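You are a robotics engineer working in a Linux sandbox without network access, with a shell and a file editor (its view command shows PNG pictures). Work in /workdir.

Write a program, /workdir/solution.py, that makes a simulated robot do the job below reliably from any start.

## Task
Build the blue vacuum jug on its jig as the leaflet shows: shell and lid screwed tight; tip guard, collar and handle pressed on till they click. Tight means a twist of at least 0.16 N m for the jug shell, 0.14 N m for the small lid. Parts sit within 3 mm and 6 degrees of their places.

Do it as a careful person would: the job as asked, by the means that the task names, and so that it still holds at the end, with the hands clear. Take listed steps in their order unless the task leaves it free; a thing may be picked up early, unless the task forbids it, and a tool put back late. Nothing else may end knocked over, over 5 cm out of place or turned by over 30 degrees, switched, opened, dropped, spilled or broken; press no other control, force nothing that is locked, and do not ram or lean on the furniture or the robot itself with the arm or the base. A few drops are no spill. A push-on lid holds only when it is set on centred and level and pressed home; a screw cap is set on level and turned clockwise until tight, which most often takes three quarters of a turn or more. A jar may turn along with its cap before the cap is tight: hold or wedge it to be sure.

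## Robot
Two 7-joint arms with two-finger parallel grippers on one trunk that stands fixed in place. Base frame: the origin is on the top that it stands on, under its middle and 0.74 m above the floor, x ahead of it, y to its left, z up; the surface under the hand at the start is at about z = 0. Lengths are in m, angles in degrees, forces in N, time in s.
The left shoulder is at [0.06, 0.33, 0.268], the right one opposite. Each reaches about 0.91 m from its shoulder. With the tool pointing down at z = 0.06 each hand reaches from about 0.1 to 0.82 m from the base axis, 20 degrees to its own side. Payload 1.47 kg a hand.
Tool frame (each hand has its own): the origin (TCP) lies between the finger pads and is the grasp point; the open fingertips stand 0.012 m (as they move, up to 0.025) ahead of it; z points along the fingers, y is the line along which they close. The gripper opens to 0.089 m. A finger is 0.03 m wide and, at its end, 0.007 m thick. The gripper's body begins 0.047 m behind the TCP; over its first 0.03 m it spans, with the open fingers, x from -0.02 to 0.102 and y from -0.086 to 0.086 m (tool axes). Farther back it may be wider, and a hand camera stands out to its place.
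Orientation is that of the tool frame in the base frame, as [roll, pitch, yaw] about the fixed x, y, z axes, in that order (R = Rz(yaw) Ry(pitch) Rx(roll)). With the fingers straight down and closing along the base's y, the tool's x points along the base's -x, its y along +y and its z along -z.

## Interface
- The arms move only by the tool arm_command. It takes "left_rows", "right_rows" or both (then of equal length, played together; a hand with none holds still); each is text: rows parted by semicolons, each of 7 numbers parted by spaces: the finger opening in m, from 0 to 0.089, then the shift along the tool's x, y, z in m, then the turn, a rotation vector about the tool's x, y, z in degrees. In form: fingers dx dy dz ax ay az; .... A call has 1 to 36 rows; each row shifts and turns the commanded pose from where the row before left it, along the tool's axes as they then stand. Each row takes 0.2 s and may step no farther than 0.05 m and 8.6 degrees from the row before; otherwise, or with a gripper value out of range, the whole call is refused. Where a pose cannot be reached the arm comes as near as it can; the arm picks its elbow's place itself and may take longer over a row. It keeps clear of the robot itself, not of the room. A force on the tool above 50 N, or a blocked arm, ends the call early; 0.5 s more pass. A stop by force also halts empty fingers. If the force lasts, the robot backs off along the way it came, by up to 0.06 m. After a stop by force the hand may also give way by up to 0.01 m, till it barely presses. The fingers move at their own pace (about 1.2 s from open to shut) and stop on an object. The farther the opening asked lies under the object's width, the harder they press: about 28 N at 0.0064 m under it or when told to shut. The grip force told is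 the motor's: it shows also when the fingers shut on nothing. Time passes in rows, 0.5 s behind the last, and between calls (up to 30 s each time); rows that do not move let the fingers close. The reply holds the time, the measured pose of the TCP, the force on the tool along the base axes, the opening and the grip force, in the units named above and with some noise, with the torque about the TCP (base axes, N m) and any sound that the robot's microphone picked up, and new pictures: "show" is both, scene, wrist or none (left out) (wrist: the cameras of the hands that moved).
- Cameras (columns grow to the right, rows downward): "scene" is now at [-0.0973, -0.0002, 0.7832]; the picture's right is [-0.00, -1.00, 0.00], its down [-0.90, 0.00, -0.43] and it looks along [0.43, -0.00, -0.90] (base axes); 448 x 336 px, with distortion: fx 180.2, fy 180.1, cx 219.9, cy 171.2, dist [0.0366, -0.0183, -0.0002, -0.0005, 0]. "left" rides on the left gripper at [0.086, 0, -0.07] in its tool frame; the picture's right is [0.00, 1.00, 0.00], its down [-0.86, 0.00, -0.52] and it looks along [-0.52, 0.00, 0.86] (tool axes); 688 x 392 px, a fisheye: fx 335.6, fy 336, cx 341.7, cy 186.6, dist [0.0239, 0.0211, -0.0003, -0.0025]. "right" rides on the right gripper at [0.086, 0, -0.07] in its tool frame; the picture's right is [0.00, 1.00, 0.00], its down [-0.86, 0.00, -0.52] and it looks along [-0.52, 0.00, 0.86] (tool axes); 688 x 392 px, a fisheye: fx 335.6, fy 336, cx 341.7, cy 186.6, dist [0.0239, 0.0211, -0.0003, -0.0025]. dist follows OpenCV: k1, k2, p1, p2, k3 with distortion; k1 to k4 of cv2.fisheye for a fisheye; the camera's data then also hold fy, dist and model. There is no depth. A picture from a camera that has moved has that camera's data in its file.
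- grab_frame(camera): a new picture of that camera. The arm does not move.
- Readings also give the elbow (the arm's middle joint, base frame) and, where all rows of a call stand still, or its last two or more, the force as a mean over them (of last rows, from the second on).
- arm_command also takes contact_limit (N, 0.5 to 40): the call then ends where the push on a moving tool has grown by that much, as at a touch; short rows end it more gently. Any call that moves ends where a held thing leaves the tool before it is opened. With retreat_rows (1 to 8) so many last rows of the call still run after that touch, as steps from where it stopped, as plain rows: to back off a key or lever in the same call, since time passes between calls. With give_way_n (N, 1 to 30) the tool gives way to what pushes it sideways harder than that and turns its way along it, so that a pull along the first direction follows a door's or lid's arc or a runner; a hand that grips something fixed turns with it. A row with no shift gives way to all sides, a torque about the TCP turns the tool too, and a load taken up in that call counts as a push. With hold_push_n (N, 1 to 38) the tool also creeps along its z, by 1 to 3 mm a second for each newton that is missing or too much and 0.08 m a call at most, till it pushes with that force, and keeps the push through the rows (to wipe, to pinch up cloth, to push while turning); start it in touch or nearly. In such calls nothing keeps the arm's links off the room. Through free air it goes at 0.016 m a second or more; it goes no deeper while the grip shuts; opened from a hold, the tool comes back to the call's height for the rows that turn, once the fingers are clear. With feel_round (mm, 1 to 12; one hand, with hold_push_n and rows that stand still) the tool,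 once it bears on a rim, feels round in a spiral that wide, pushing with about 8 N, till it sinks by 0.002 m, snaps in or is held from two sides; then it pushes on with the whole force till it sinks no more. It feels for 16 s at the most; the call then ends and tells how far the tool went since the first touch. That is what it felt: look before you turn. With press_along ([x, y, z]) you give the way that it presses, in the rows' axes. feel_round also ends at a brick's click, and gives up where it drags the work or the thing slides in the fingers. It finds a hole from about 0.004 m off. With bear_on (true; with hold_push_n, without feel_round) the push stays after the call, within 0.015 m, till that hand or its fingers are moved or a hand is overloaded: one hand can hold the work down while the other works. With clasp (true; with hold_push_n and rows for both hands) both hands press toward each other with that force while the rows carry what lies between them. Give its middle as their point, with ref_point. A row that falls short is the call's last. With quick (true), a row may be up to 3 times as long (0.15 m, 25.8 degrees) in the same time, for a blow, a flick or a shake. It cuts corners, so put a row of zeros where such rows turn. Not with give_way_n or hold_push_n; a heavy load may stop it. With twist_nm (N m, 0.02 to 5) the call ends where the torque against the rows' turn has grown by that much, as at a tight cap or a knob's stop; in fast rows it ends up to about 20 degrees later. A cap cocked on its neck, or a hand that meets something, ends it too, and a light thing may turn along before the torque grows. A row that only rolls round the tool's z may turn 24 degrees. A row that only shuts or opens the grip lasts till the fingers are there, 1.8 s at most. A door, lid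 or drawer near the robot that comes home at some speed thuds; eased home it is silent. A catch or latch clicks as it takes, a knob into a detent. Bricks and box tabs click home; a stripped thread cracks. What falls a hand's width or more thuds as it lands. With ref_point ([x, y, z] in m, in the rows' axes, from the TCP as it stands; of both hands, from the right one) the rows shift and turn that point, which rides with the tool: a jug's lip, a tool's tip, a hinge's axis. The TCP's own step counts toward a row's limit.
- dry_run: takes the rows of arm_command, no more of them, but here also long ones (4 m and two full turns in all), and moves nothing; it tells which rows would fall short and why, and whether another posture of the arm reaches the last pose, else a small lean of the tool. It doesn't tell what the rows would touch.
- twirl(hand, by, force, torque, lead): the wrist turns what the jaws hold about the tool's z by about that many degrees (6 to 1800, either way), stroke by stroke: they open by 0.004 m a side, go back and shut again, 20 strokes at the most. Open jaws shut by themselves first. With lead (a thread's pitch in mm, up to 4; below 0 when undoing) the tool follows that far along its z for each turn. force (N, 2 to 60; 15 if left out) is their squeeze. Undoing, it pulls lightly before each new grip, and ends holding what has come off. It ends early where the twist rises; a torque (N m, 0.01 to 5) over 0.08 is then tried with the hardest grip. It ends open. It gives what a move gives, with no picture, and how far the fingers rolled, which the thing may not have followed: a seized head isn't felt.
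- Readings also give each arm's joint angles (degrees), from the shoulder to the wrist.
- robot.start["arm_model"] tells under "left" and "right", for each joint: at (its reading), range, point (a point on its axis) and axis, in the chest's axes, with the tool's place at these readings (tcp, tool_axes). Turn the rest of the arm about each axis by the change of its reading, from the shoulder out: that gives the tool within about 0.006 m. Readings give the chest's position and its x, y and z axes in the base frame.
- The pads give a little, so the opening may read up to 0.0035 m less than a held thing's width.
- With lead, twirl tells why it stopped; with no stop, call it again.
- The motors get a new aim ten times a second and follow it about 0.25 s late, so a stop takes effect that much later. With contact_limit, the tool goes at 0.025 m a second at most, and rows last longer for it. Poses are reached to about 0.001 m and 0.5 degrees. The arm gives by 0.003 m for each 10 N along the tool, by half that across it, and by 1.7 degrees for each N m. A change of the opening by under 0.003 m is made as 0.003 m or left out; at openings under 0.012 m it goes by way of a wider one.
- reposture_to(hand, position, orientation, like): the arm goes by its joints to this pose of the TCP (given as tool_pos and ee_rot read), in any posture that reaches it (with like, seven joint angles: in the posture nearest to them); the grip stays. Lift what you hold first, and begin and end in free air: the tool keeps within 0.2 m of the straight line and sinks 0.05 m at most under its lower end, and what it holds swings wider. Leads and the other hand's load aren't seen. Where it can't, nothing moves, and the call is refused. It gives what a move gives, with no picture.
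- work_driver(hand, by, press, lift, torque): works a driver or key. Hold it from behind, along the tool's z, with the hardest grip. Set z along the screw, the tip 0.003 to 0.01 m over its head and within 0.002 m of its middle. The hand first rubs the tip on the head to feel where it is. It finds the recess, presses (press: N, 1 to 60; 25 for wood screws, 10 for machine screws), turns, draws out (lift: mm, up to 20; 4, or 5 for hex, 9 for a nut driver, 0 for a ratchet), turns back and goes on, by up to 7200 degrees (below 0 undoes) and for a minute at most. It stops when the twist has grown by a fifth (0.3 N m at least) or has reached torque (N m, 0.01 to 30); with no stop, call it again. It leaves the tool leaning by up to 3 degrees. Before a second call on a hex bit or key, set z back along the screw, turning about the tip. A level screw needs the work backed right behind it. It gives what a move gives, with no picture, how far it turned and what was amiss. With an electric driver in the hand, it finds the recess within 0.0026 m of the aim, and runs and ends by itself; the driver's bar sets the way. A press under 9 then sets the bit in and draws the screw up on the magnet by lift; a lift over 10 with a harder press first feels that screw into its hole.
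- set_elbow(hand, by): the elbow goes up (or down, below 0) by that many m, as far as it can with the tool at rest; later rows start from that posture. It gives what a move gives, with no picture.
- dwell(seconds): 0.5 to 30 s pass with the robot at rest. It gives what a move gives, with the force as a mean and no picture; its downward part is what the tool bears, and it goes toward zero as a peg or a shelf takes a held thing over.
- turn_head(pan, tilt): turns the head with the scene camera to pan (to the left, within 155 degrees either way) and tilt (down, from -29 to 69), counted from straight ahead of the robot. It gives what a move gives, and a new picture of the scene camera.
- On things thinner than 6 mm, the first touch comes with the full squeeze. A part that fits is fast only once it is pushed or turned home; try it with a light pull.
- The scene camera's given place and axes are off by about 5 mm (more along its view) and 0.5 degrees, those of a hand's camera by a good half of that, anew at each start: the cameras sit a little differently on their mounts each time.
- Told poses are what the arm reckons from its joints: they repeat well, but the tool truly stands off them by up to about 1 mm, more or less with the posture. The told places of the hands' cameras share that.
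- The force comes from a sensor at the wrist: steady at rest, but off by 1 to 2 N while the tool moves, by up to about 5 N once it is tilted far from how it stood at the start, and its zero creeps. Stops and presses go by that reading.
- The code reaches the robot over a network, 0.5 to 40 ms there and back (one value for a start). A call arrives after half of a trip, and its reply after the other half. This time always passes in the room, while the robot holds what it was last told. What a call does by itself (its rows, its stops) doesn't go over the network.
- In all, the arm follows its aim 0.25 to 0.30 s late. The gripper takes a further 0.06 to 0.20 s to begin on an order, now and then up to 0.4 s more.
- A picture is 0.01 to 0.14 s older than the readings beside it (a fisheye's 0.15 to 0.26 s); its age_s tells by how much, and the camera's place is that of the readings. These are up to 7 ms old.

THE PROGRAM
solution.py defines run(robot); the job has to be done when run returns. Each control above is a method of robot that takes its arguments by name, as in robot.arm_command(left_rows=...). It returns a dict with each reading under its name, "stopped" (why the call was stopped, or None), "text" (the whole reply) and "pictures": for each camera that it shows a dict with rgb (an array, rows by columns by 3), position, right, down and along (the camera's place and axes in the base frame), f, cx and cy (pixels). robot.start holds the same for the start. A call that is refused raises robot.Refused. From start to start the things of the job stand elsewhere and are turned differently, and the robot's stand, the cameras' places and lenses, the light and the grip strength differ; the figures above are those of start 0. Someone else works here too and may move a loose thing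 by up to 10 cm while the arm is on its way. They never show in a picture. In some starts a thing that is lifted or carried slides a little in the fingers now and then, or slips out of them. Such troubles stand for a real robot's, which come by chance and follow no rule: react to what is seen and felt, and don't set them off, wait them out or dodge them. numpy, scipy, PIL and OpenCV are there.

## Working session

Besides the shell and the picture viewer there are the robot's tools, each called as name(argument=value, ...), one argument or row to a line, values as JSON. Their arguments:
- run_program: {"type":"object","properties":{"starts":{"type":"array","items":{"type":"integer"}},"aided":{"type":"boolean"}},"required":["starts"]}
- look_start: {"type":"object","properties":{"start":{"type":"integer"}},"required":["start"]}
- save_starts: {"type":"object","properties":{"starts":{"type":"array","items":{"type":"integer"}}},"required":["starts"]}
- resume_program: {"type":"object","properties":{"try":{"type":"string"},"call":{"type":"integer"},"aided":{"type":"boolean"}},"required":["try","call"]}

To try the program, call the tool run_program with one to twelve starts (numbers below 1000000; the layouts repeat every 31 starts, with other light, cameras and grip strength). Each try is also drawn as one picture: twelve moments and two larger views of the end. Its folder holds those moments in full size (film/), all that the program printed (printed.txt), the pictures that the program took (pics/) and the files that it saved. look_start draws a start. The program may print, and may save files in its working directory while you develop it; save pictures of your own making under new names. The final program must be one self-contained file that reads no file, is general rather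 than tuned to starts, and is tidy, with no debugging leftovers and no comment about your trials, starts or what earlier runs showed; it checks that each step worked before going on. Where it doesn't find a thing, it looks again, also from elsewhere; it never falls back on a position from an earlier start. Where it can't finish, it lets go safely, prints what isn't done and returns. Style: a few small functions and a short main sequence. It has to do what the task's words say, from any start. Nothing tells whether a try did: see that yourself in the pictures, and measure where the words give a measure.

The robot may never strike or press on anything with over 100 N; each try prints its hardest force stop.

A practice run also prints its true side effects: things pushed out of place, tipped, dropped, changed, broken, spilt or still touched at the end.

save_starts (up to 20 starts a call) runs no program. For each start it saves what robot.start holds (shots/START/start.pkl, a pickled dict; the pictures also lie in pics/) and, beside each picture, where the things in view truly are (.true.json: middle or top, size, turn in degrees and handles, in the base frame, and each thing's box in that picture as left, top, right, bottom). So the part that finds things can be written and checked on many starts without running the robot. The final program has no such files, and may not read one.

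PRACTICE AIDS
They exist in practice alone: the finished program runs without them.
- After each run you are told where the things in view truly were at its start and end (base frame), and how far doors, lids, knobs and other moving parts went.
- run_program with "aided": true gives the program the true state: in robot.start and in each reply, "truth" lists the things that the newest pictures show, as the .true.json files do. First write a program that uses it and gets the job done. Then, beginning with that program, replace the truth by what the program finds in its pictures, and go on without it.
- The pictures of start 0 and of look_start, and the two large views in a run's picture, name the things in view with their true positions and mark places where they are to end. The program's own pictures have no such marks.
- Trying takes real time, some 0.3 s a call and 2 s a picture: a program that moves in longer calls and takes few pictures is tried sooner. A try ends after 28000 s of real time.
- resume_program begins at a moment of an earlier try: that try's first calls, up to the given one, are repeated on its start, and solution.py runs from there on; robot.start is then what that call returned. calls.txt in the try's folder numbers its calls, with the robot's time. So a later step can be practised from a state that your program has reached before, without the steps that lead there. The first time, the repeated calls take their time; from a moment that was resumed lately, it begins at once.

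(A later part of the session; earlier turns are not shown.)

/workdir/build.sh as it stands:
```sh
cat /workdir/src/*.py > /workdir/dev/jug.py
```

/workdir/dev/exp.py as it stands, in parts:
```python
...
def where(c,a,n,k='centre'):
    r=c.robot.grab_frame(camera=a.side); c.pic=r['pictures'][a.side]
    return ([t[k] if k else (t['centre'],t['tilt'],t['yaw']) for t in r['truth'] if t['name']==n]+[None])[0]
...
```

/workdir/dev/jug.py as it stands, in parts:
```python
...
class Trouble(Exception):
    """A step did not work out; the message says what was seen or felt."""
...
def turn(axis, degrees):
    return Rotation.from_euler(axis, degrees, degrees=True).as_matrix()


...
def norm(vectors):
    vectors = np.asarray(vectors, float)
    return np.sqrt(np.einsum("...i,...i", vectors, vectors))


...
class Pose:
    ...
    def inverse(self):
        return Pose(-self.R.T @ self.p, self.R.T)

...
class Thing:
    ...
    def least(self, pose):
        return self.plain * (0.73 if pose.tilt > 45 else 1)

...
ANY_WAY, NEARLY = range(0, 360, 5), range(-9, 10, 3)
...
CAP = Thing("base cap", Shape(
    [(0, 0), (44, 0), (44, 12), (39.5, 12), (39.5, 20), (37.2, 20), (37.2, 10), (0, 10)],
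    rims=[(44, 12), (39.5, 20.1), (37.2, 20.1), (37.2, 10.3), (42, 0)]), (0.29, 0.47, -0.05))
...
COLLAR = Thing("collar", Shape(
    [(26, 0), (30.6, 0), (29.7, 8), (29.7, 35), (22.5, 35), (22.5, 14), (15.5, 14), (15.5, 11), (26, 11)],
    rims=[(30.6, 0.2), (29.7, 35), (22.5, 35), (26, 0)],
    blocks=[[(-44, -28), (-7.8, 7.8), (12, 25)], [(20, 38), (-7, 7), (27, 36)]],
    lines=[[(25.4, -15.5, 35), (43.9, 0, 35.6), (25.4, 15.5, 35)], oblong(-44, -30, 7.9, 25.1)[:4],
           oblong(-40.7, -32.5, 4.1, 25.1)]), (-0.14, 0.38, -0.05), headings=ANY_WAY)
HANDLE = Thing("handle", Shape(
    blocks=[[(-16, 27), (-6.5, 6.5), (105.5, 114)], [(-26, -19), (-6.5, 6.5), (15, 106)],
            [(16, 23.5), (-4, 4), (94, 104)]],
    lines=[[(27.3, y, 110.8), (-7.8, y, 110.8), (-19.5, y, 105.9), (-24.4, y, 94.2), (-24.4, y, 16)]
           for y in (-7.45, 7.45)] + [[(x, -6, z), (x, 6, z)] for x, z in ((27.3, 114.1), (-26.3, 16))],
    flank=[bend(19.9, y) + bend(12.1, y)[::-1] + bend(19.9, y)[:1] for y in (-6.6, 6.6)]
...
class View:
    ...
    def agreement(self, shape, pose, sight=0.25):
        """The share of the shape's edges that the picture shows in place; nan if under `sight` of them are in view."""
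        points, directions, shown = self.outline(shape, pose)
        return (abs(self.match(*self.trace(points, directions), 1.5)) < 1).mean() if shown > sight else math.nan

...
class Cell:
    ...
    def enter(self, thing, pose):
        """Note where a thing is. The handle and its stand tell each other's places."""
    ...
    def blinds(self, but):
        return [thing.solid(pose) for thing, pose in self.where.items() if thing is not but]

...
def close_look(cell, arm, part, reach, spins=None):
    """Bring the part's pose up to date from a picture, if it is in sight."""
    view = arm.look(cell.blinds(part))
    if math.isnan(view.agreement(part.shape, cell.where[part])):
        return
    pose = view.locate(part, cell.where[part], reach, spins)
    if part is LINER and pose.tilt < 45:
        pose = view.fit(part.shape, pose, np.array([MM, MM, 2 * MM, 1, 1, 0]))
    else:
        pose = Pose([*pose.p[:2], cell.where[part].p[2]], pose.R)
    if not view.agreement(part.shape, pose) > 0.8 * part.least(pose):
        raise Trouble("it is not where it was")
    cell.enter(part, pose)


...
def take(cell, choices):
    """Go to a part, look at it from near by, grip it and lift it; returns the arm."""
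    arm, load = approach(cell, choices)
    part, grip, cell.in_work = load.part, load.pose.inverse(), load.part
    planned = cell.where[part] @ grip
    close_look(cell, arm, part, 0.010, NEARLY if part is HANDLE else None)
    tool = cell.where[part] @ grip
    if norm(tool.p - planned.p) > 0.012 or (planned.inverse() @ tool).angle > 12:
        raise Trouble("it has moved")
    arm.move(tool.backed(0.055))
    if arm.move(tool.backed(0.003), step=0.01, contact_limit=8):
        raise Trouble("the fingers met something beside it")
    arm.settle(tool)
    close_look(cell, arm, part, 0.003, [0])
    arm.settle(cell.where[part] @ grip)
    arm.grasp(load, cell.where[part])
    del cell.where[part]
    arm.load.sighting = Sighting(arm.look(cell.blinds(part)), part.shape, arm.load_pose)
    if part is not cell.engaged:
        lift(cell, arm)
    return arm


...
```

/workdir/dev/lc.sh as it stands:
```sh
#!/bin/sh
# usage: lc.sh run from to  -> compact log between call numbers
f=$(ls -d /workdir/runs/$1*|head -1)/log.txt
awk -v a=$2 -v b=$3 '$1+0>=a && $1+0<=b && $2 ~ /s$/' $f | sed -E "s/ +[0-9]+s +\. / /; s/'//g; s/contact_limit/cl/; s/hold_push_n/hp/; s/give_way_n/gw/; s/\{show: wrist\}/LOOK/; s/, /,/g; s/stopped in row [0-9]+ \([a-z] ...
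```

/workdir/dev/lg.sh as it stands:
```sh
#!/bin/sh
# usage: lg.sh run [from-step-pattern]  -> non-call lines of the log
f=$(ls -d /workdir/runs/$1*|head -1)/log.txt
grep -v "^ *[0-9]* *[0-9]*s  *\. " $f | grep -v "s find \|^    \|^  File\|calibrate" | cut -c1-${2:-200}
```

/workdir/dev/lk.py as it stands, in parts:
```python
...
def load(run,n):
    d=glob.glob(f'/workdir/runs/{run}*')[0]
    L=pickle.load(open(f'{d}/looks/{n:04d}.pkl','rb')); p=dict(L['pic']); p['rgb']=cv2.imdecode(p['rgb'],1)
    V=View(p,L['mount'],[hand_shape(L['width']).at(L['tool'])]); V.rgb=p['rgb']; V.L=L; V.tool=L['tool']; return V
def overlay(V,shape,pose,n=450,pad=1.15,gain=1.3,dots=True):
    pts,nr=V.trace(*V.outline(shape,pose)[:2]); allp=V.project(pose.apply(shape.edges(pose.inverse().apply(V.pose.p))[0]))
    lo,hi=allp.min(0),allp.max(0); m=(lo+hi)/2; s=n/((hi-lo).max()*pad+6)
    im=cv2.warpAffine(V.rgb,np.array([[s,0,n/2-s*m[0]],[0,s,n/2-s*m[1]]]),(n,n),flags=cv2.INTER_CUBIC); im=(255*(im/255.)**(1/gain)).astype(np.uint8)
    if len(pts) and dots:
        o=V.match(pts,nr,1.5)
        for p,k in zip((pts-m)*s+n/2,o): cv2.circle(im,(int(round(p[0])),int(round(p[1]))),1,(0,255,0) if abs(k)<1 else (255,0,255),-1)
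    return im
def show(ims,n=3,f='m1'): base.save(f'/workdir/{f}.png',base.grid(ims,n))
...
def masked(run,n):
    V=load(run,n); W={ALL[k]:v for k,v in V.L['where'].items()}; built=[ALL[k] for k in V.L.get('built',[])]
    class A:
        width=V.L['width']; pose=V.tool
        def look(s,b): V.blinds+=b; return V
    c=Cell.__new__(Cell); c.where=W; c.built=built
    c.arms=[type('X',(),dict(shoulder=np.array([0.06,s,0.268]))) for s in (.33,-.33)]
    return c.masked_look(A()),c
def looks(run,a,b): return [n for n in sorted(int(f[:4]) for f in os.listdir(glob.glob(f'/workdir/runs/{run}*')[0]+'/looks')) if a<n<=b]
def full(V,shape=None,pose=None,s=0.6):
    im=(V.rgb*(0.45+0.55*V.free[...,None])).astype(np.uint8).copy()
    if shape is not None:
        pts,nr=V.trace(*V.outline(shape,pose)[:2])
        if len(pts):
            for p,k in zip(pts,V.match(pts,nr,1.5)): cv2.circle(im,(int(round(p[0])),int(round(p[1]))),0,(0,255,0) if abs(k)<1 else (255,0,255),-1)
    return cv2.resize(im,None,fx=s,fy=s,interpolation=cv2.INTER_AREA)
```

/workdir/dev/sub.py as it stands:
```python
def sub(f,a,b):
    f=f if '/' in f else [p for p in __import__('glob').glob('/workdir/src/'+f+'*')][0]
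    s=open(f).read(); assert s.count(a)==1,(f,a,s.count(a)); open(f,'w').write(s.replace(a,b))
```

```bash
cd /workdir && export PYTHONPATH=/workdir/dev && python - <<'E'
from sub import sub
sub('3','''        return local[..., :2] * (angle * np.polyval(self.lens, angle ** 2) / off)[..., None] * self.focal + self.middle
''','''        bent = angle * np.polyval(self.lens, np.minimum(angle, 1.3) ** 2)
        return local[..., :2] * (bent / off)[..., None] * self.focal + self.middle
''')
E
sh build.sh; ls runs | tail -3; for r in 060_start133 060_start134; do grep -n "scan\|recover\|DROP" runs/$r/log.txt | cut -c1-170 | head -12; done
python - <<'E'
from lk import *
ims=[]
for run in ('060_start133','060_start134'):
    ns=[n for n in looks(run,0,1000) if load(run,n).L['by']=='masked_look']
    print(run,ns)
    for n in ns[:8]:
        V,c=masked(run,n); ims.append(full(V,s=0.5))
show(ims,4)
E
```

```text
059_start148
060_start133
060_start134
186:147  375s scan collar at [ 0.21 -0.4   0.02] h0.16 [0.55, 0.38, 0.0, 0.0] [ 209.1 -402.5    0.9] t0.3 y124.5 | err [-0.8  0.4  0.9] truth t0 y124.0
201:161  408s scan collar at [ 0.21 -0.4   0.  ] h0.015 [0.27, 0.27, 0.27, 0.27] [ 208.8 -402.3    0.3] t0.2 y125.0 | err [-1.1  0.6  0.3] truth t0 y124.0
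220:179  445s scan collar at [ 0.12 -0.45  0.02] h0.16 [0.24, 0.19, 0.18, 0.0] [ 208.5 -402.7    1.3] t0.2 y124.0 | err [-1.6  0.3  1.3] truth t0 y124.0
236:194  480s scan collar at [ 0.21 -0.4   0.  ] h0.015 [0.28, 0.28, 0.28, 0.28] [ 209.  -402.3    0.6] t0.4 y124.9 | err [-0.9  0.6  0.6] truth t0 y124.0
250:207  511s scan collar at [ 0.36 -0.45  0.02] h0.16 [0.58, 0.58, 0.0, 0.0] [ 208.2 -402.2    0.3] t0.3 y124.7 | err [-1.7  0.8  0.3] truth t0 y124.0
264:220  543s scan collar at [ 0.21 -0.4   0.  ] h0.015 [0.27, 0.27, 0.27, 0.27] [ 208.9 -402.3    0.3] t0.2 y124.9 | err [-1.   0.7  0.3] truth t0 y124.0
280:235  576s scan collar at [ 0.12 -0.14  0.02] h0.16 [0.0, 0.0, 0.0, 0.0] [  8.2 -24.8  38.6] t66.5 y-79.4 | err [-208.   393.5   27.8] truth t0 y124.0
294:248  603s scan collar at [ 0.36 -0.14  0.02] h0.16 [0.0, 0.0, 0.0, 0.0] [305.6 -19.3  39.1] t105.3 y55.3 | err [ 82.3 394.9  16.3] truth t0 y124.0
308:261  630s scan collar at [ 0.58 -0.45  0.02] h0.16 [0.05, 0.02, 0.0, 0.0] [ 698.7 -524.8   28.2] t86.9 y-90.0 | err [ 506.6 -121.8   11.1] truth t0 y124.0
326:278  662s scan collar at [ 0.58 -0.14  0.02] h0.16 [0.0, 0.0, 0.0, 0.0] [587.  -56.2  31.2] t90.2 y-89.8 | err [395.  346.9  13.1] truth t0 y124.0
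342:293  692s scan collar at [0.12 0.16 0.02] h0.16 [0.18, 0.0, 0.0, 0.0] [-10.7   6.1  50.6] t107.9 y21.6 | err [-220.7  426.2   27. ] truth t0 y124.0
356:306  718s scan collar at [0.36 0.16 0.02] h0.16 [0.0, 0.0, 0.0, 0.0] [299.8   5.9  52.1] t146.3 y-72.9 | err [ 91.8 418.7  19.2] truth t0 y124.0
165:131  289s DROP strainer travel [0.479 0.115 0.372] 0.16
185:148  318s scan strainer at [0.47 0.12 0.02] h0.16 [0.39, 0.0, 0.0, 0.0] [411.2 104.   13.2] t79.7 y128.6 | err [-0.5  0.4 -0.1] truth t79 y133.0
199:161  344s scan strainer at [ 0.4   0.09 -0.  ] h0.015 [0.2, 0.2, 0.19, 0.19] [411.8 103.5  13.8] t79.3 y127.1 | err [-0.2  0.4  0.7] truth t79 y133.0
213:174  369s scan strainer at [0.36 0.21 0.02] h0.16 [0.35, 0.0, 0.0, 0.0] [411.6 103.5  13.8] t79.9 y-39.5 | err [-0.3  0.1  0.5] truth t79 y133.0
227:187  396s scan strainer at [0.4  0.09 0.  ] h0.015 [0.18, 0.17, 0.17, 0.0] [412.  104.   14.4] t79.9 y-39.9 | err [0.  0.7 1. ] truth t79 y133.0
243:202  426s scan strainer at [0.58 0.21 0.02] h0.16 [0.27, 0.0, 0.0, 0.0] [410.7 103.7  13.2] t77.8 y171.8 | err [-0.9  0.2  0.6] truth t79 y133.0
258:216  455s scan strainer at [0.4  0.09 0.  ] h0.015 [0.2, 0.16, 0.16, 0.16] [410.5 103.3  11.4] t75.1 y-51.1 | err [-0.8 -0.1 -0.2] truth t79 y133.0
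272:229  483s scan strainer at [ 0.36 -0.09  0.02] h0.16 [0.43, 0.0, 0.0, 0.0] [413.5 104.3  12.5] t78.7 y107.4 | err [ 1.6  1.  -0.4] truth t79 y133.0
286:242  511s scan strainer at [ 0.4   0.09 -0.  ] h0.015 [0.18, 0.16, 0.16, 0.16] [409.  101.7   9.6] t66.8 y-41.3 | err [-1.7 -0.8  0.8] truth t79 y133.0
304:259  544s scan strainer at [ 0.58 -0.09  0.02] h0.16 [0.0, 0.0, 0.0, 0.0] [737.8 -43.3  31.8] t101.8 y-134.7 | err [ 320.2 -132.7   10.5] truth t79 y133.0
320:274  575s scan strainer at [0.12 0.21 0.02] h0.16 [0.1, 0.1, 0.08, 0.0] [277.6  72.7  30. ] t81.2 y6.1 | err [-120.3    4.4   16.2] truth t79 y133.0
337:290  604s scan strainer at [ 0.12 -0.09  0.02] h0.16 [0.0, 0.0, 0.0, 0.0] [ 31.3 -26.2  60. ] t110.1 y130.9 | err [-385.4 -115.6   35.8] truth t79 y133.0Traceback (most recent call last):
  File "<stdin>", line 1, in <module>
  File "/workdir/dev/lk.py", line 4, in <module>
    import jug
  File "/workdir/dev/jug.py", line 8, in <module>
    import cv2
ModuleNotFoundError: No module named 'cv2'
```

View /workdir/m1.png

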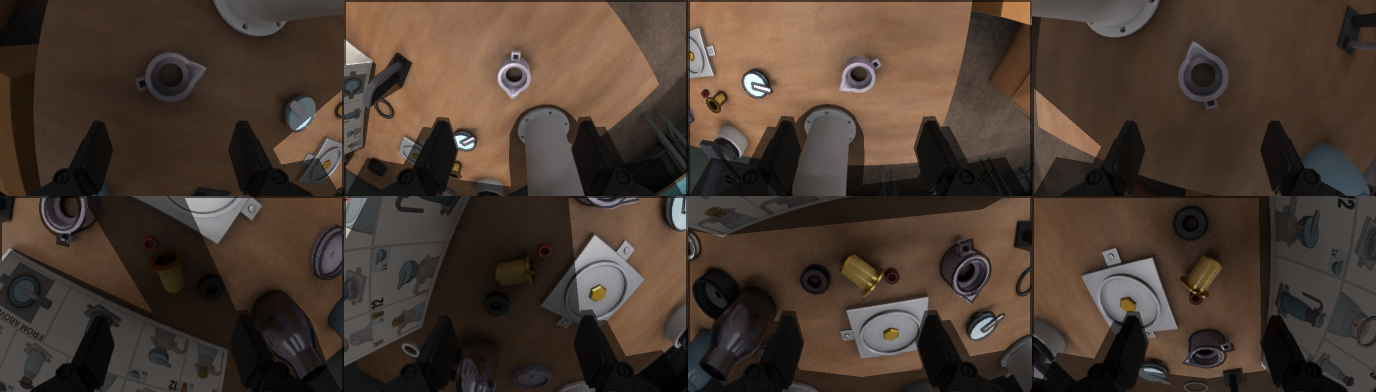

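```bash
cd /workdir && echo $PYTHONPATH; echo 'export PYTHONPATH=$PYTHONPATH:/workdir/dev' > e.sh; . ./e.sh
python - <<'E'
from lk import *
ims=[]
for run in ('060_start133','060_start134'):
    ns=[n for n in looks(run,0,1000) if load(run,n).L['by']=='masked_look']
    print(run,ns)
    for n in ns[:8]:
        V,c=masked(run,n); ims.append(full(V,s=0.5))
show(ims,4)
E
```

```text
060_start133 [139, 142, 144, 147, 153, 156, 158, 161, 167, 172, 174, 179, 186, 189, 191, 194, 199, 202, 204, 207, 212, 215, 217, 220, 226, 229, 231, 235, 240, 243, 245, 248, 253, 256, 258, 261, 267, 271, 274, 278, 285, 288, 290, 293, 298, 301, 303, 306, 311, 315, 318, 322, 328, 333, 339, 345, 348, 351, 353, 356, 361, 364, 366, 369, 386, 389, 391, 394, 400, 403, 405, 408, 414, 419, 421, 426, 433, 436, 438, 441, 446, 449, 451, 454, 459, 462, 464, 467, 473, 476, 478, 482, 487, 490, 492, 495, 500, 503, 505, 508, 514, 518, 521, 525, 532, 535, 537, 540, 545, 548, 550, 553, 558, 562, 565, 569, 575, 580, 585, 591, 594, 597, 599, 602, 607, 610, 612, 615]
060_start134 [140, 143, 145, 148, 153, 156, 158, 161, 166, 169, 171, 174, 179, 182, 184, 187, 192, 196, 198, 202, 208, 211, 213, 216, 221, 224, 226, 229, 234, 237, 239, 242, 248, 252, 255, 259, 266, 269, 271, 274, 280, 282, 286, 290, 295, 298, 300, 303, 308, 311, 313, 316, 321, 324, 326, 329, 335, 338, 340, 343, 348, 351, 353, 356, 360]
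```

View /workdir/m1.png

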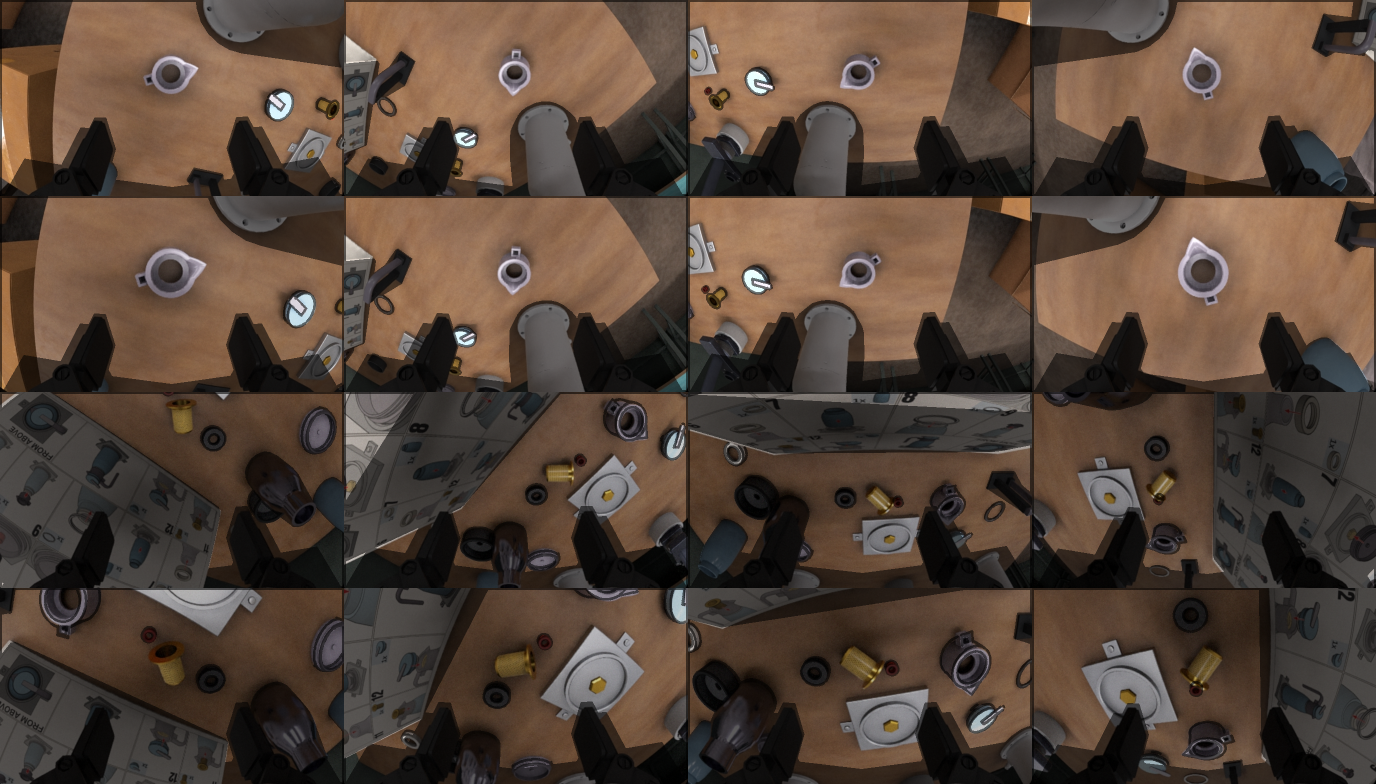

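```bash
cd /workdir && . ./e.sh; sh dev/lc.sh 060_start133 120 134 220
python - <<'E'
from lk import *
ims=[]
ns=looks('060_start133',120,134); print(ns)
for n in ns:
    V=load('060_start133',n); p=V.L['where']['collar']; ims.append(full(V,COLLAR.shape,p,1)); ims.append(cv2.resize(overlay(V,COLLAR.shape,p,392),(688,392)))
show(ims,2)
E
```

```text
120 arm r 2 266.6 [0.4758,-0.4989,0.1474] [-179.9,-71.1,60.1] q-146.2 F [-0.1,-0.3,-0.1] M [0.01,-0.01,0.02] w 0.0597 0.1 
121 arm r 3 268.6 [0.4701,-0.5067,0.1508] [-179.9,-71.1,60.1] q-146.0 F [0.2,-0.3,-0.2] M [0.02,0.0,0.05] w 0.0597 0.1 
122 arm r 3 270.5 [0.4483,-0.5454,0.1662] [-179.9,-71.1,60.1] q-145.1 F [-0.1,-0.4,-0.2] M [0.03,-0.02,0.02] w 0.0597 0.0 
122 326s restage shell True [ 480. -490.5 0. ] t0.0 y60.0
123 rep r 1 272.7 [0.403,-0.4012,0.268] [-145.6,-19.0,31.9] q-75.7 F [0.3,-0.1,-0.1] M [0.01,0.03,0.03] w 0.0597 0.0 
124 rep r 1 274.8 [0.3301,-0.3601,0.3594] [180.0,0.3,-0.1] q-6.1 F [0.2,0.1,-0.1] M [-0.02,0.06,-0.01] w 0.0597 0.0 
124 334s PRINT moving the collar to a free place
124 334s take collar right lean 35 rest 0 0 cost 1.2 [-31. -7. 0. 150. 3. 72. 3.]
125 arm r 2 280.4 [0.3303,-0.3601,0.3594] [-180.0,-0.2,-0.1] q-6.2 F [0.1,0.1,0.0] M [-0.03,0.01,0.0] w 0.0703 0.0 
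126 rep r 1 281.9 [0.2401,-0.4251,0.0927] [-179.9,34.9,-35.4] q3.1 F [0.4,0.1,0.0] M [-0.02,0.05,0.02] w 0.0703 0.1 
127 arm r 1 LOOK 282.7 [0.2404,-0.4249,0.0929] [-179.9,34.8,-35.3] q3.1 F [0.3,0.0,-0.1] M [-0.01,0.04,0.01] w 0.0703 0.1 
127 341s close_look collar [0.53,0.71] [ 210.3 -403. 0. ] t0.0 y126.5 | err [0.3 0. 0. ] truth t0 y124.0
128 arm r 1 284.3 [0.2392,-0.4222,0.0892] [179.8,35.2,-33.6] q2.7 F [0.6,0.1,0.2] M [-0.03,0.06,0.02] w 0.0703 0.2 
129 arm r 6 {cl: 8} 287.0 [0.214,-0.405,0.0466] [179.8,35.2,-33.6] q2.5 F [0.2,0.1,0.0] M [-0.03,0.02,0.01] w 0.0703 0.1 
130 arm r 1 287.7 [0.2128,-0.4041,0.0442] [179.8,35.1,-33.6] q2.5 F [0.2,-0.1,0.0] M [-0.01,0.04,-0.01] w 0.0703 0.1 
131 arm r 1 LOOK 288.5 [0.2128,-0.404,0.0442] [179.8,35.1,-33.6] q2.5 F [0.3,0.1,0.0] M [-0.03,0.04,0.0] w 0.0703 0.1 
131 347s close_look TROUBLE it is not where it was [0.38,0.25]
131 347s restage TROUBLE it is not where it was [0.38,0.25]
131 347s PRINT collar: it is not where it was
132 arm r 3 289.8 [0.2185,-0.408,0.0529] [179.8,35.1,-33.6] q2.6 F [0.3,0.2,-0.1] M [-0.03,0.05,0.03] w 0.0703 0.1 
133 arm r 3 291.0 [0.2398,-0.4229,0.0906] [179.8,35.1,-33.6] q2.7 F [0.4,0.1,0.0] M [-0.02,0.06,0.02] w 0.0703 0.1 
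134 rep r 1 292.6 [0.3297,-0.3597,0.3601] [180.0,0.0,0.1] q-6.3 F [0.2,0.1,-0.2] M [-0.03,0.04,0.0] w 0.0703 0.1 
[127, 131]
```

View /workdir/m1.png

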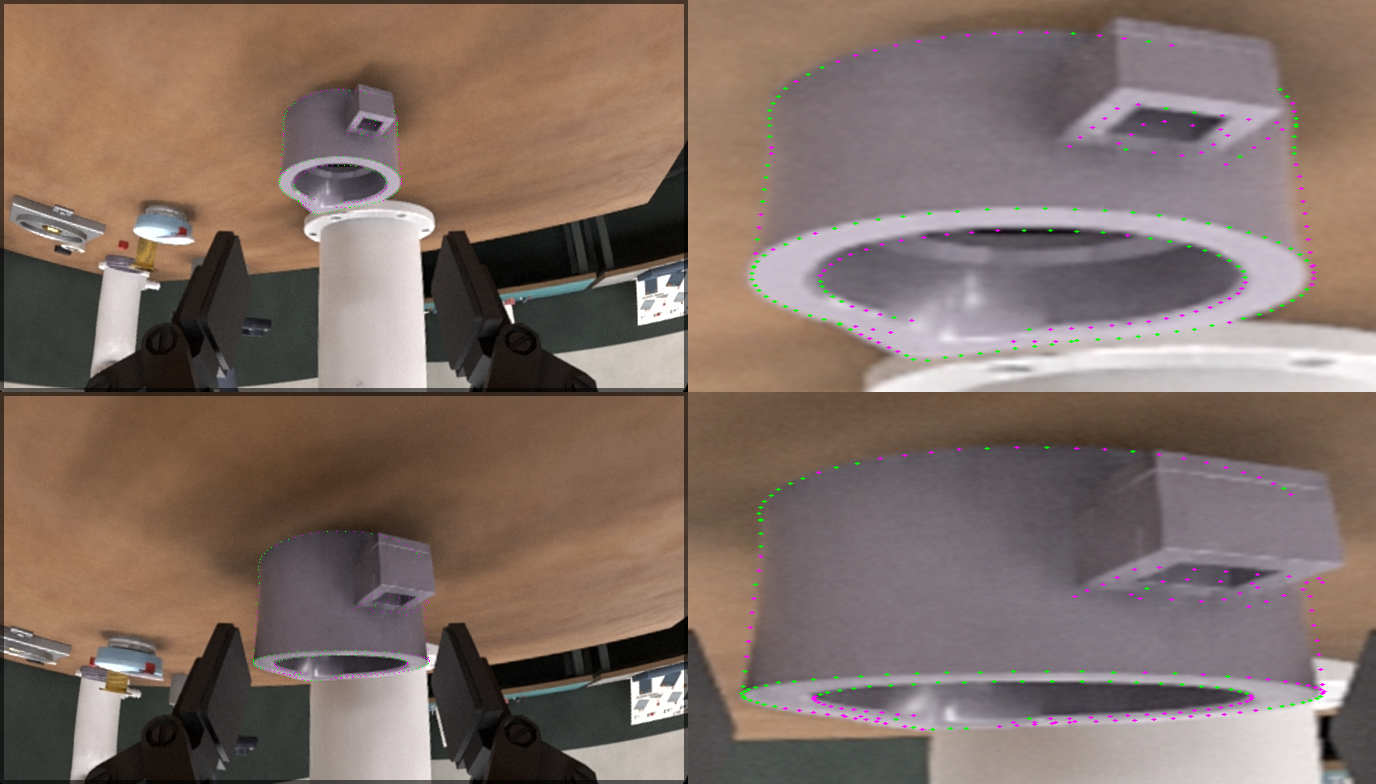

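```bash
cd /workdir && . ./e.sh; python - <<'E'
from sub import sub
sub('7','''    """Bring the part's pose up to date from a picture, if it is in sight."""
    view = arm.look(cell.blinds(part))
    if math.isnan(view.agreement(part.shape, cell.where[part])):
        return
''','''    """Bring the part's pose up to date from a picture; tells whether the picture, if it covers the place, shows it."""
    view = arm.look(cell.blinds(part))
    if math.isnan(view.agreement(part.shape, cell.where[part])):
        return True
''')
sub('7','''    if not view.agreement(part.shape, pose) > 0.8 * part.least(pose):
        raise Trouble("it is not where it was")
    cell.enter(part, pose)
''','''    seen = view.agreement(part.shape, pose) > 0.8 * part.least(pose)
    if seen:
        cell.enter(part, pose)
    return seen
''')
sub('7','''    close_look(cell, arm, part, 0.010, NEARLY if part is HANDLE else None)
    tool = cell.where[part] @ grip
    if norm(tool.p - planned.p) > 0.012 or (planned.inverse() @ tool).angle > 12:
        raise Trouble("it has moved")
''','''    seen = close_look(cell, arm, part, 0.010, NEARLY if part is HANDLE else None)
    tool = cell.where[part] @ grip
    if not seen or norm(tool.p - planned.p) > 0.012 or (planned.inverse() @ tool).angle > 12:
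        raise Trouble("it is not where it was")
''')
E
sh build.sh; cat solution.py
```

```text
import sys; sys.path.insert(0,'/workdir/dev')
import inject
def run(robot): inject.go(robot,['base cap','tip guard','cushion','gasket','trim ring','collar','handle','strainer','lid'],['lift','travel','travel'])
```

run_program(
  starts=[133,134],
  aided=true,
)

```text
start 133: the program ran to its end; ended at 624 s after 320 calls; force stops 0; side effects: none; picture: runs/061_start133/film.png
truly, at the start (base frame, m): small base cap middle [0.102, 0.198, 0.01], turned 130.0 degrees; rubber cushion middle [0.223, 0.258, 0.006], turned -60.0 degrees; glass liner middle [0.569, 0.309, 0.068], turned 79.0 degrees; neck gasket middle [0.219, 0.163, 0.006], turned -162.0 degrees; trim ring middle [0.427, -0.102, 0.002], turned -85.0 degrees; short strainer middle [0.154, -0.038, 0.021], turned -137.0 degrees; tip guard middle [0.169, 0.023, 0.006], turned -11.0 degrees; jug shell middle [0.354, 0.103, 0.043], turned -143.0 degrees; spout collar middle [0.21, -0.403, 0.018], turned 124.0 degrees; jug handle middle [0.415, -0.251, 0.064], turned 90.0 degrees; small lid middle [0.193, -0.187, 0.016], turned 77.0 degrees; leaflet middle [0.585, -0.013, 0.133], turned -90.0 degrees
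truly, at the end (base frame, m): small base cap middle [0.219, -0.038, 0.021], turned 111.0 degrees; rubber cushion middle [0.223, 0.258, 0.006], turned -60.0 degrees; glass liner middle [0.569, 0.309, 0.068], turned 79.0 degrees; neck gasket middle [0.219, 0.163, 0.006], turned -162.0 degrees; trim ring middle [0.427, -0.102, 0.002], turned -85.0 degrees; short strainer middle [0.154, -0.038, 0.021], turned -137.0 degrees; tip guard middle [0.169, 0.023, 0.006], turned -11.0 degrees; jug shell middle [0.482, -0.487, 0.068], turned -179.0 degrees; spout collar middle [0.24, -0.491, 0.018], turned 118.0 degrees; jug handle middle [0.415, -0.251, 0.064], turned 90.0 degrees; small lid middle [0.193, -0.187, 0.016], turned 77.0 degrees
moving the shell to a free place
moving the collar to a free place
moving the base cap to a free place
base cap: injected travel
base cap: the left hand did not get there (stopped (left hand): the held thing left the tool; the commanded pose is now the measured one)
base cap: it is not where it was
base cap: it is not where it was
base cap: it is not where it was
FAILED base cap
giving up: dev
not done: base cap, tip guard, cushion, liner, gasket, shell, trim ring, collar, handle, strainer, lid

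start 134: the program ran to its end; ended at 539 s after 290 calls; force stops 0; side effects: none; picture: runs/061_start134/film.png
truly, at the start (base frame, m): small base cap middle [0.238, 0.295, 0.01], turned 16.0 degrees; rubber cushion middle [0.393, 0.15, 0.006], turned 26.0 degrees; glass liner middle [0.372, 0.257, 0.068], turned -63.0 degrees; neck gasket middle [0.5, 0.351, 0.006], turned -120.0 degrees; trim ring middle [0.321, -0.223, 0.002], turned 0.0 degrees; short strainer middle [0.067, -0.079, 0.021], turned -146.0 degrees; tip guard middle [0.379, 0.051, 0.006], turned -2.0 degrees; jug shell middle [0.244, 0.475, 0.043], turned 68.0 degrees; spout collar middle [0.375, -0.051, 0.018], turned -170.0 degrees; jug handle middle [0.415, -0.201, 0.064], turned 90.0 degrees; small lid middle [0.256, -0.118, 0.016], turned 135.0 degrees; leaflet middle [0.58, 0.054, 0.133], turned -91.0 degrees
truly, at the end (base frame, m): small base cap middle [0.28, 0.06, 0.022], turned -153.0 degrees; rubber cushion middle [0.393, 0.15, 0.006], turned 26.0 degrees; glass liner middle [0.372, 0.257, 0.068], turned -63.0 degrees; neck gasket middle [0.5, 0.351, 0.006], turned -120.0 degrees; trim ring middle [0.321, -0.223, 0.002], turned 0.0 degrees; short strainer middle [0.152, -0.065, 0.021], turned -149.0 degrees; tip guard middle [0.305, 0.048, 0.029], turned -53.0 degrees; jug shell middle [0.28, 0.48, 0.068], turned 37.0 degrees; spout collar middle [0.375, -0.051, 0.018], turned -170.0 degrees; jug handle middle [0.415, -0.201, 0.064], turned 90.0 degrees; small lid middle [0.256, -0.118, 0.016], turned 135.0 degrees
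moving the shell to a free place
moving the strainer to a free place
strainer: the fingers stand at 33.5 mm, not at 41.0
base cap: injected lift
tip guard: injected travel
tip guard: no arm can reach it
tip guard: no arm can reach it
tip guard: no arm can reach it
FAILED tip guard
giving up: dev
not done: tip guard, cushion, liner, gasket, shell, trim ring, collar, handle, strainer, lid
```

```bash
cd /workdir && sh dev/lg.sh 061_start133 190 | tail -n +3; echo; sh dev/lg.sh 061_start134 190
```

```text
 96  286s PRINT moving the shell to a free place
 96  286s take shell right lean 70 rest 0 0 cost 2.3 [ 51.  39.  30.  88. -38.  77. -37.]
101  296s close_look shell [0.59, 0.59] [396.6  51.9  47.1] t93.6 y-50.2 | err [-0.9  1.3 -0.1] truth t94 y-143.0
105  301s close_look shell [0.48, 0.49] [396.7  51.9  47.1] t93.6 y-50.2 | err [-0.9  1.2 -0.1] truth t94 y-143.0
116  328s refit shell [0.28, 0.57, 0.72] moved [-2.2  0.4 -1.5] [-0.  -1.3 -0. ] | err [-1.5 -2.5  0.3] truth t1 y-178.0
119  334s lower 0.3
122  337s restage shell True [ 480.  -490.4    0. ] t0.0 y60.0
124  346s PRINT moving the collar to a free place
124  346s take collar right lean 35 rest 0 0 cost 1.2 [-31.  -7.   0. 150.   3.  72.   3.]
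127  354s close_look collar [0.6, 0.67] [ 210.1 -402.6    0. ] t0.0 y126.5 | err [0.1 0.4 0. ] truth t0 y124.0
131  360s close_look collar [0.32, 0.16] [ 210.1 -402.6    0. ] t0.0 y126.5 | err [0.1 0.4 0. ] truth t0 y124.0
138  373s refit collar [0.83, 0.84, 0.83] moved [-0.  0.  0.] [-0. -0. -0.] | err [0.2 0.9 0.8] truth t0 y118.0
141  381s lower 0.1
144  384s restage collar True [ 240.  -490.4    0. ] t0.0 y120.0
145  392s PRINT moving the base cap to a free place
145  392s take base cap left lean 35 rest 0 0 cost 1.2 [ 72. -12.   0. 157.   1.  70.   1.]
149  403s close_look base cap [0.29, 0.77] [101.3 198.5   0. ] t0.0 y0.0 | err [-0.7  0.5  0.1] truth t0 y130.0
153  408s close_look base cap [0.7, 0.63] [101.3 198.1   0. ] t0.0 y0.0 | err [-0.7  0.1  0.1] truth t0 y130.0
163  425s DROP base cap travel [0.319 0.439 0.078] 0.086
163  425s restage TROUBLE injected travel [0.7, 0.63]
163  425s PRINT base cap: injected travel
181  454s scan base cap at [0.32 0.44 0.02] h0.16 [0.59, 0.0, 0.0, 0.0] [304.2 440.8  -0.3] t0.2 y164.6 | err [-0.8 -0.2 -0.2] truth t0 y-141.0
196  482s scan base cap at [ 0.3   0.44 -0.  ] h0.015 [0.64, 0.61, 0.61, 0.61] [304.5 440.8  -0.8] t0.3 y-133.2 | err [-0.4 -0.2 -0.8] truth t0 y-141.0
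199  488s recover base cap [304.6 440.8   0. ] t0.0 y-3.1
199  492s take base cap left lean 0 rest 0 0 cost 0.0 [-24. -26.   0. 167.  -0.  39.   3.]
203  499s close_look base cap [0.9, 0.9] [304.9 440.8   0. ] t0.0 y-3.1 | err [-0.1 -0.2  0.1] truth t0 y-141.0
207  504s close_look base cap [0.66, 0.78] [304.8 440.6   0. ] t0.0 y-3.1 | err [-0.2 -0.4  0.1] truth t0 y-141.0
216  523s PRINT base cap: the left hand did not get there (stopped (left hand): the held thing left the tool; the commanded pose is now the measured one)
234  553s scan base cap at [0.28 0.01 0.02] h0.04 [0.44, 0.0, 0.0, 0.0] [219.5 -37.5  11.5] t11.1 y166.3 | err [-1.3 -0.2  0.4] truth t163 y111.0
248  581s scan base cap at [ 0.22 -0.04  0.  ] h0.015 [0.45, 0.44, 0.44, 0.44] [220.  -37.6  12.3] t10.5 y171.5 | err [-0.7 -0.2  1.1] truth t163 y111.0
250  586s recover base cap [220.  -37.6  12.3] t10.5 y-160.0
250  590s take base cap left lean 0 rest 0 0 cost 0.0 [ 73.  -0.   0. 141. -16.  41.  55.]
254  598s close_look base cap [0.44, 0.39] [220.  -37.6  12.3] t10.5 y-160.0 | err [-0.7 -0.2  1.1] truth t163 y111.0
254  598s PRINT base cap: it is not where it was
267  623s scan base cap at [0.28 0.01 0.02] h0.04 [0.39, 0.0, 0.0, 0.0] [219.3 -37.1  12.6] t12.6 y-96.9 | err [-1.7 -0.1  1.4] truth t163 y111.0
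280  648s scan base cap at [ 0.22 -0.04  0.  ] h0.015 [0.47, 0.45, 0.44, 0.44] [220.2 -37.1  14.2] t11.8 y125.1 | err [-0.7  0.1  3. ] truth t163 y111.0
282  654s recover base cap [220.2 -37.1  14.2] t11.8 y-156.6
282  658s take base cap left lean 0 rest 0 0 cost 0.0 [ 74.   0.   0. 140. -17.  43.  60.]
286  666s close_look base cap [0.37, 0.43] [220.2 -37.1  14.2] t11.8 y-156.6 | err [-0.7  0.1  3. ] truth t163 y111.0
286  666s PRINT base cap: it is not where it was
299  690s scan base cap at [0.28 0.01 0.02] h0.04 [0.42, 0.0, 0.0, 0.0] [219.  -37.6   9.6] t9.2 y107.3 | err [-1.5 -0.3 -1.4] truth t163 y111.0
312  714s scan base cap at [ 0.22 -0.04  0.  ] h0.015 [0.46, 0.45, 0.44, 0.43] [220.1 -37.   14.3] t12.8 y129.6 | err [-0.9  0.   3.1] truth t163 y111.0
314  718s recover base cap [220.1 -37.   14.3] t12.8 y-152.9
314  722s take base cap left lean 0 rest 0 0 cost 0.0 [ 74.   1.   0. 139. -18.  44.  65.]
318  730s close_look base cap [0.34, 0.43] [220.1 -37.   14.3] t12.8 y-152.9 | err [-0.9  0.   3.1] truth t163 y111.0
318  730s PRINT base cap: it is not where it was
318  730s FAILED base cap dev abort
318  730s PRINT giving up: dev
320  732s PRINT not done: base cap, tip guard, cushion, liner, gasket, shell, trim ring, collar, handle, strainer, lid
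320  732s END

  0    0s PLAN {'base cap': 'lift', 'tip guard': 'travel', 'cushion': 'travel', 'gasket': 'travel', 'trim ring': 'travel', 'collar': 'travel', 'handle': 'lift', 'strainer': 'travel', 'lid': 
 83  198s === STEP base cap
 85  206s PRINT moving the shell to a free place
 85  206s take shell left lean 90 rest 0 0 cost 3.0 [-61. -18.   0. 155.   5.  62. -91.]
 89  215s close_look shell [0.36, 0.67] [305.  444.2  47.1] t93.6 y-27.1 | err [ 0.4  0.1 -0.1] truth t94 y68.0
 93  220s close_look shell [0.35, 0.44] [304.6 444.3  47.1] t93.6 y-27.1 | err [-0.   0.2 -0.1] truth t94 y68.0
102  236s refit shell [0.07, 0.86, 0.86] moved [0.1 0.  1.1] [-0.  -0.   0.1] | err [0.1 0.5 0.2] truth t0 y37.0
105  242s lower -0.4
108  245s restage shell True [280.  480.1   0. ] t0.0 y180.0
110  254s PRINT moving the strainer to a free place
110  254s take strainer left lean 35 rest 0 0 cost 1.2 [ 73.  20.   0. 111.  23.  77.  31.]
114  264s close_look strainer [0.38, 0.81] [ 66.2 -78.8   0. ] t0.0 y0.0 | err [-0.8  0.2  0. ] truth t0 y-146.0
118  269s close_look strainer [0.02, 0.04] [ 66.2 -78.8   0. ] t0.0 y0.0 | err [-85.8 -13.8   0. ] truth t0 y-149.0
121  271s restage TROUBLE the fingers stand at 33.5 mm, not at 41.0 [0.02, 0.04]
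121  271s PRINT strainer: the fingers stand at 33.5 mm, not at 41.0
137  300s scan strainer at [ 0.07 -0.08  0.02] h0.16 [0.54, 0.53, 0.0, 0.0] [153.1 -64.9   1.2] t0.3 y37.5 | err [1.2 0.2 1.2] truth t0 y-149.0
151  329s scan strainer at [ 0.15 -0.06  0.  ] h0.015 [0.57, 0.57, 0.57, 0.57] [152.9 -64.5   0.3] t0.3 y-157.4 | err [0.8 0.5 0.3] truth t0 y-149.0
153  335s recover strainer [152.8 -64.5   0. ] t0.0 y168.5
153  347s take base cap right lean 0 rest 0 0 cost 0.0 [  38.   61.   60.   75.  -52.   73. -141.]
159  363s close_look base cap [0.39, 0.83] [238.9 295.1   0. ] t0.0 y0.0 | err [0.9 0.1 0.1] truth t0 y16.0
163  368s close_look base cap [0.54, 0.49] [238.9 294.7   0. ] t0.0 y0.0 | err [ 0.9 -0.3  0.1] truth t0 y16.0
170  380s DROP base cap lift [0.239 0.294 0.06 ] 0.01
170  380s PRINT base cap: injected lift
194  417s scan base cap at [0.24 0.29 0.02] h0.16 [0.51, 0.37, 0.0, 0.0] [249.7 287.2   0.1] t0.7 y49.8 | err [-0.2  0.3  0.1] truth t0 y16.0
208  446s scan base cap at [ 0.25  0.29 -0.  ] h0.015 [0.55, 0.54, 0.54, 0.54] [249.7 287.4  -0.3] t0.1 y45.2 | err [-0.3  0.4 -0.3] truth t0 y16.0
211  452s recover base cap [249.7 287.4   0. ] t0.0 y79.5
211  466s take base cap right lean 0 rest 0 0 cost 0.0 [  37.   60.   60.   76.  -52.   73. -141.]
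217  484s close_look base cap [0.36, 0.86] [250.6 287.    0. ] t0.0 y79.5 | err [ 0.6 -0.   0.1] truth t0 y16.0
221  488s close_look base cap [0.35, 0.56] [251.  286.9   0. ] t0.0 y79.5 | err [ 1.  -0.1  0.1] truth t0 y16.0
231  507s refit base cap [0.69, 0.84, 0.85] moved [-0.3 -0.1 -0.1] [-0. -0.  0.] | err [ 0.6  0.8 -0. ] truth t0 y-123.0
231  507s line_up [0.93] [281.1  60.2  12. ] t0.0 y-60.2 shift [0.2 0.2 0. ]
233  511s lower 0.4
239  523s inspect base cap True [0.79] [ 0.1 -0.4  0.4] t0.1 y0.0 | err [ 0.9 -0.1  0.4] truth t0 y-153.0
241  525s === STEP tip guard
241  529s take tip guard left lean 0 rest 0 0 cost 0.0 [ 41.   5.   0. 137.   0.  38.  31.]
245  537s close_look tip guard [0.41, 0.88] [378.8  51.3   0. ] t0.0 y0.0 | err [-0.2  0.3 -0.4] truth t0 y-2.0
249  542s close_look tip guard [0.52, 0.59] [378.7  50.9   0. ] t0.0 y0.0 | err [-0.3 -0.1 -0.4] truth t0 y-2.0
257  555s DROP tip guard travel [0.314 0.037 0.089] 0.047
257  555s PRINT tip guard: injected travel
275  583s scan tip guard at [0.28 0.06 0.04] h0.04 [0.49, 0.45, 0.43, 0.4] [309.6  50.8  29.3] t89.9 y-51.5 | err [ 0.2 -0.6  0.3] truth t90 y-53.0
288  609s scan tip guard at [0.31 0.05 0.02] h0.015 [0.43, 0.43, 0.42, 0.42] [300.9  44.2  29. ] t89.5 y128.0 | err [ 0.3 -0.3  0.1] truth t90 y-53.0
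290  615s recover tip guard [300.9  44.2  29. ] t89.5 y38.0
290  621s restage tip guard False [300.9  44.2  29. ] t89.5 y38.0
290  621s PRINT tip guard: no arm can reach it
290  627s restage tip guard False [300.9  44.2  29. ] t89.5 y38.0
290  627s PRINT tip guard: no arm can reach it
290  634s restage tip guard False [300.9  44.2  29. ] t89.5 y38.0
290  634s PRINT tip guard: no arm can reach it
290  634s FAILED tip guard dev abort
290  634s PRINT giving up: dev
290  634s PRINT not done: tip guard, cushion, liner, gasket, shell, trim ring, collar, handle, strainer, lid
290  634s END
```

```bash
cd /workdir && . ./e.sh; sh dev/lc.sh 061_start133 208 218 200
python - <<'E'
from lk import *
ims=[]
ns=looks('061_start133',234,254); print(ns)
for n in ns:
    V=load('061_start133',n); p=Pose([.22,-.0376,.0123],turn('z',-160)@turn('y',10.5)); ims.append(overlay(V,CAP.shape,p,400,1.4,dots=False))
show(ims,3)
E
```

```text
208 arm l 1 419.7 [0.3055,0.441,0.0283] [-179.9,0.0,26.7] q2.9 F [0.2,-0.1,0.6] M [0.02,0.04,0.01] w 0.0888 0.1 
209 arm l 1 420.4 [0.3045,0.4404,0.0284] [-179.9,0.0,26.7] q3.0 F [0.3,-0.2,0.2] M [0.05,0.05,0.02] w 0.0888 0.1 
210 arm l 2 421.9 [0.3046,0.4405,0.0285] [180.0,-0.1,26.7] q2.9 F [1.0,-0.1,0.7] M [0.04,0.09,0.01] w 0.0785 21.4 
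211 arm l 1 LOOK 422.7 [0.3038,0.4405,0.0285] [180.0,-0.1,26.7] q2.8 F [0.7,-0.4,0.4] M [0.03,0.12,0.0] w 0.0785 20.6 
212 arm l 5 424.3 [0.3042,0.4408,0.0439] [180.0,0.0,26.7] q2.9 F [0.2,-0.1,-0.3] M [0.03,0.03,0.0] w 0.0785 20.7 
213 arm l 4 425.7 [0.3039,0.4405,0.0884] [180.0,-0.1,26.7] q3.0 F [-0.2,-0.1,-0.7] M [0.04,-0.02,0.0] w 0.0785 20.6 
214 rep l 1 427.4 [0.3765,0.2426,0.1161] [-179.8,0.1,-1.7] q14.0 F [0.6,0.2,-0.4] M [-0.02,0.11,-0.01] w 0.0785 21.1 
215 rep l 1 429.0 [0.284,0.0152,0.1366] [-179.4,-0.2,-29.3] q26.0 F [1.0,-0.2,0.1] M [0.04,0.15,0.01] w 0.0729 0.1 [stopped (left hand): the held thing left the tool
216 dwe l 1 {seconds: 0.5} 430.0 [0.2842,0.0156,0.1364] [-179.4,-0.2,-29.3] q25.9 F [1.3,-0.4,0.1] M [0.07,0.2,0.01] w 0.0729 0.0 
216 523s PRINT base cap: the left hand did not get there (stopped (left hand): the held thing left the tool
217 arm l 3 431.2 [0.2842,0.0156,0.1365] [-179.4,-0.2,-29.3] q25.9 F [0.6,-0.1,-0.1] M [0.03,0.09,0.01] w 0.0729 0.1 
218 arm l 2 432.6 [0.2842,0.0156,0.1364] [-179.4,-0.2,-29.3] q25.9 F [0.7,-0.4,0.1] M [0.06,0.12,0.01] w 0.0888 0.0 
[240, 243, 245, 248, 254]
```

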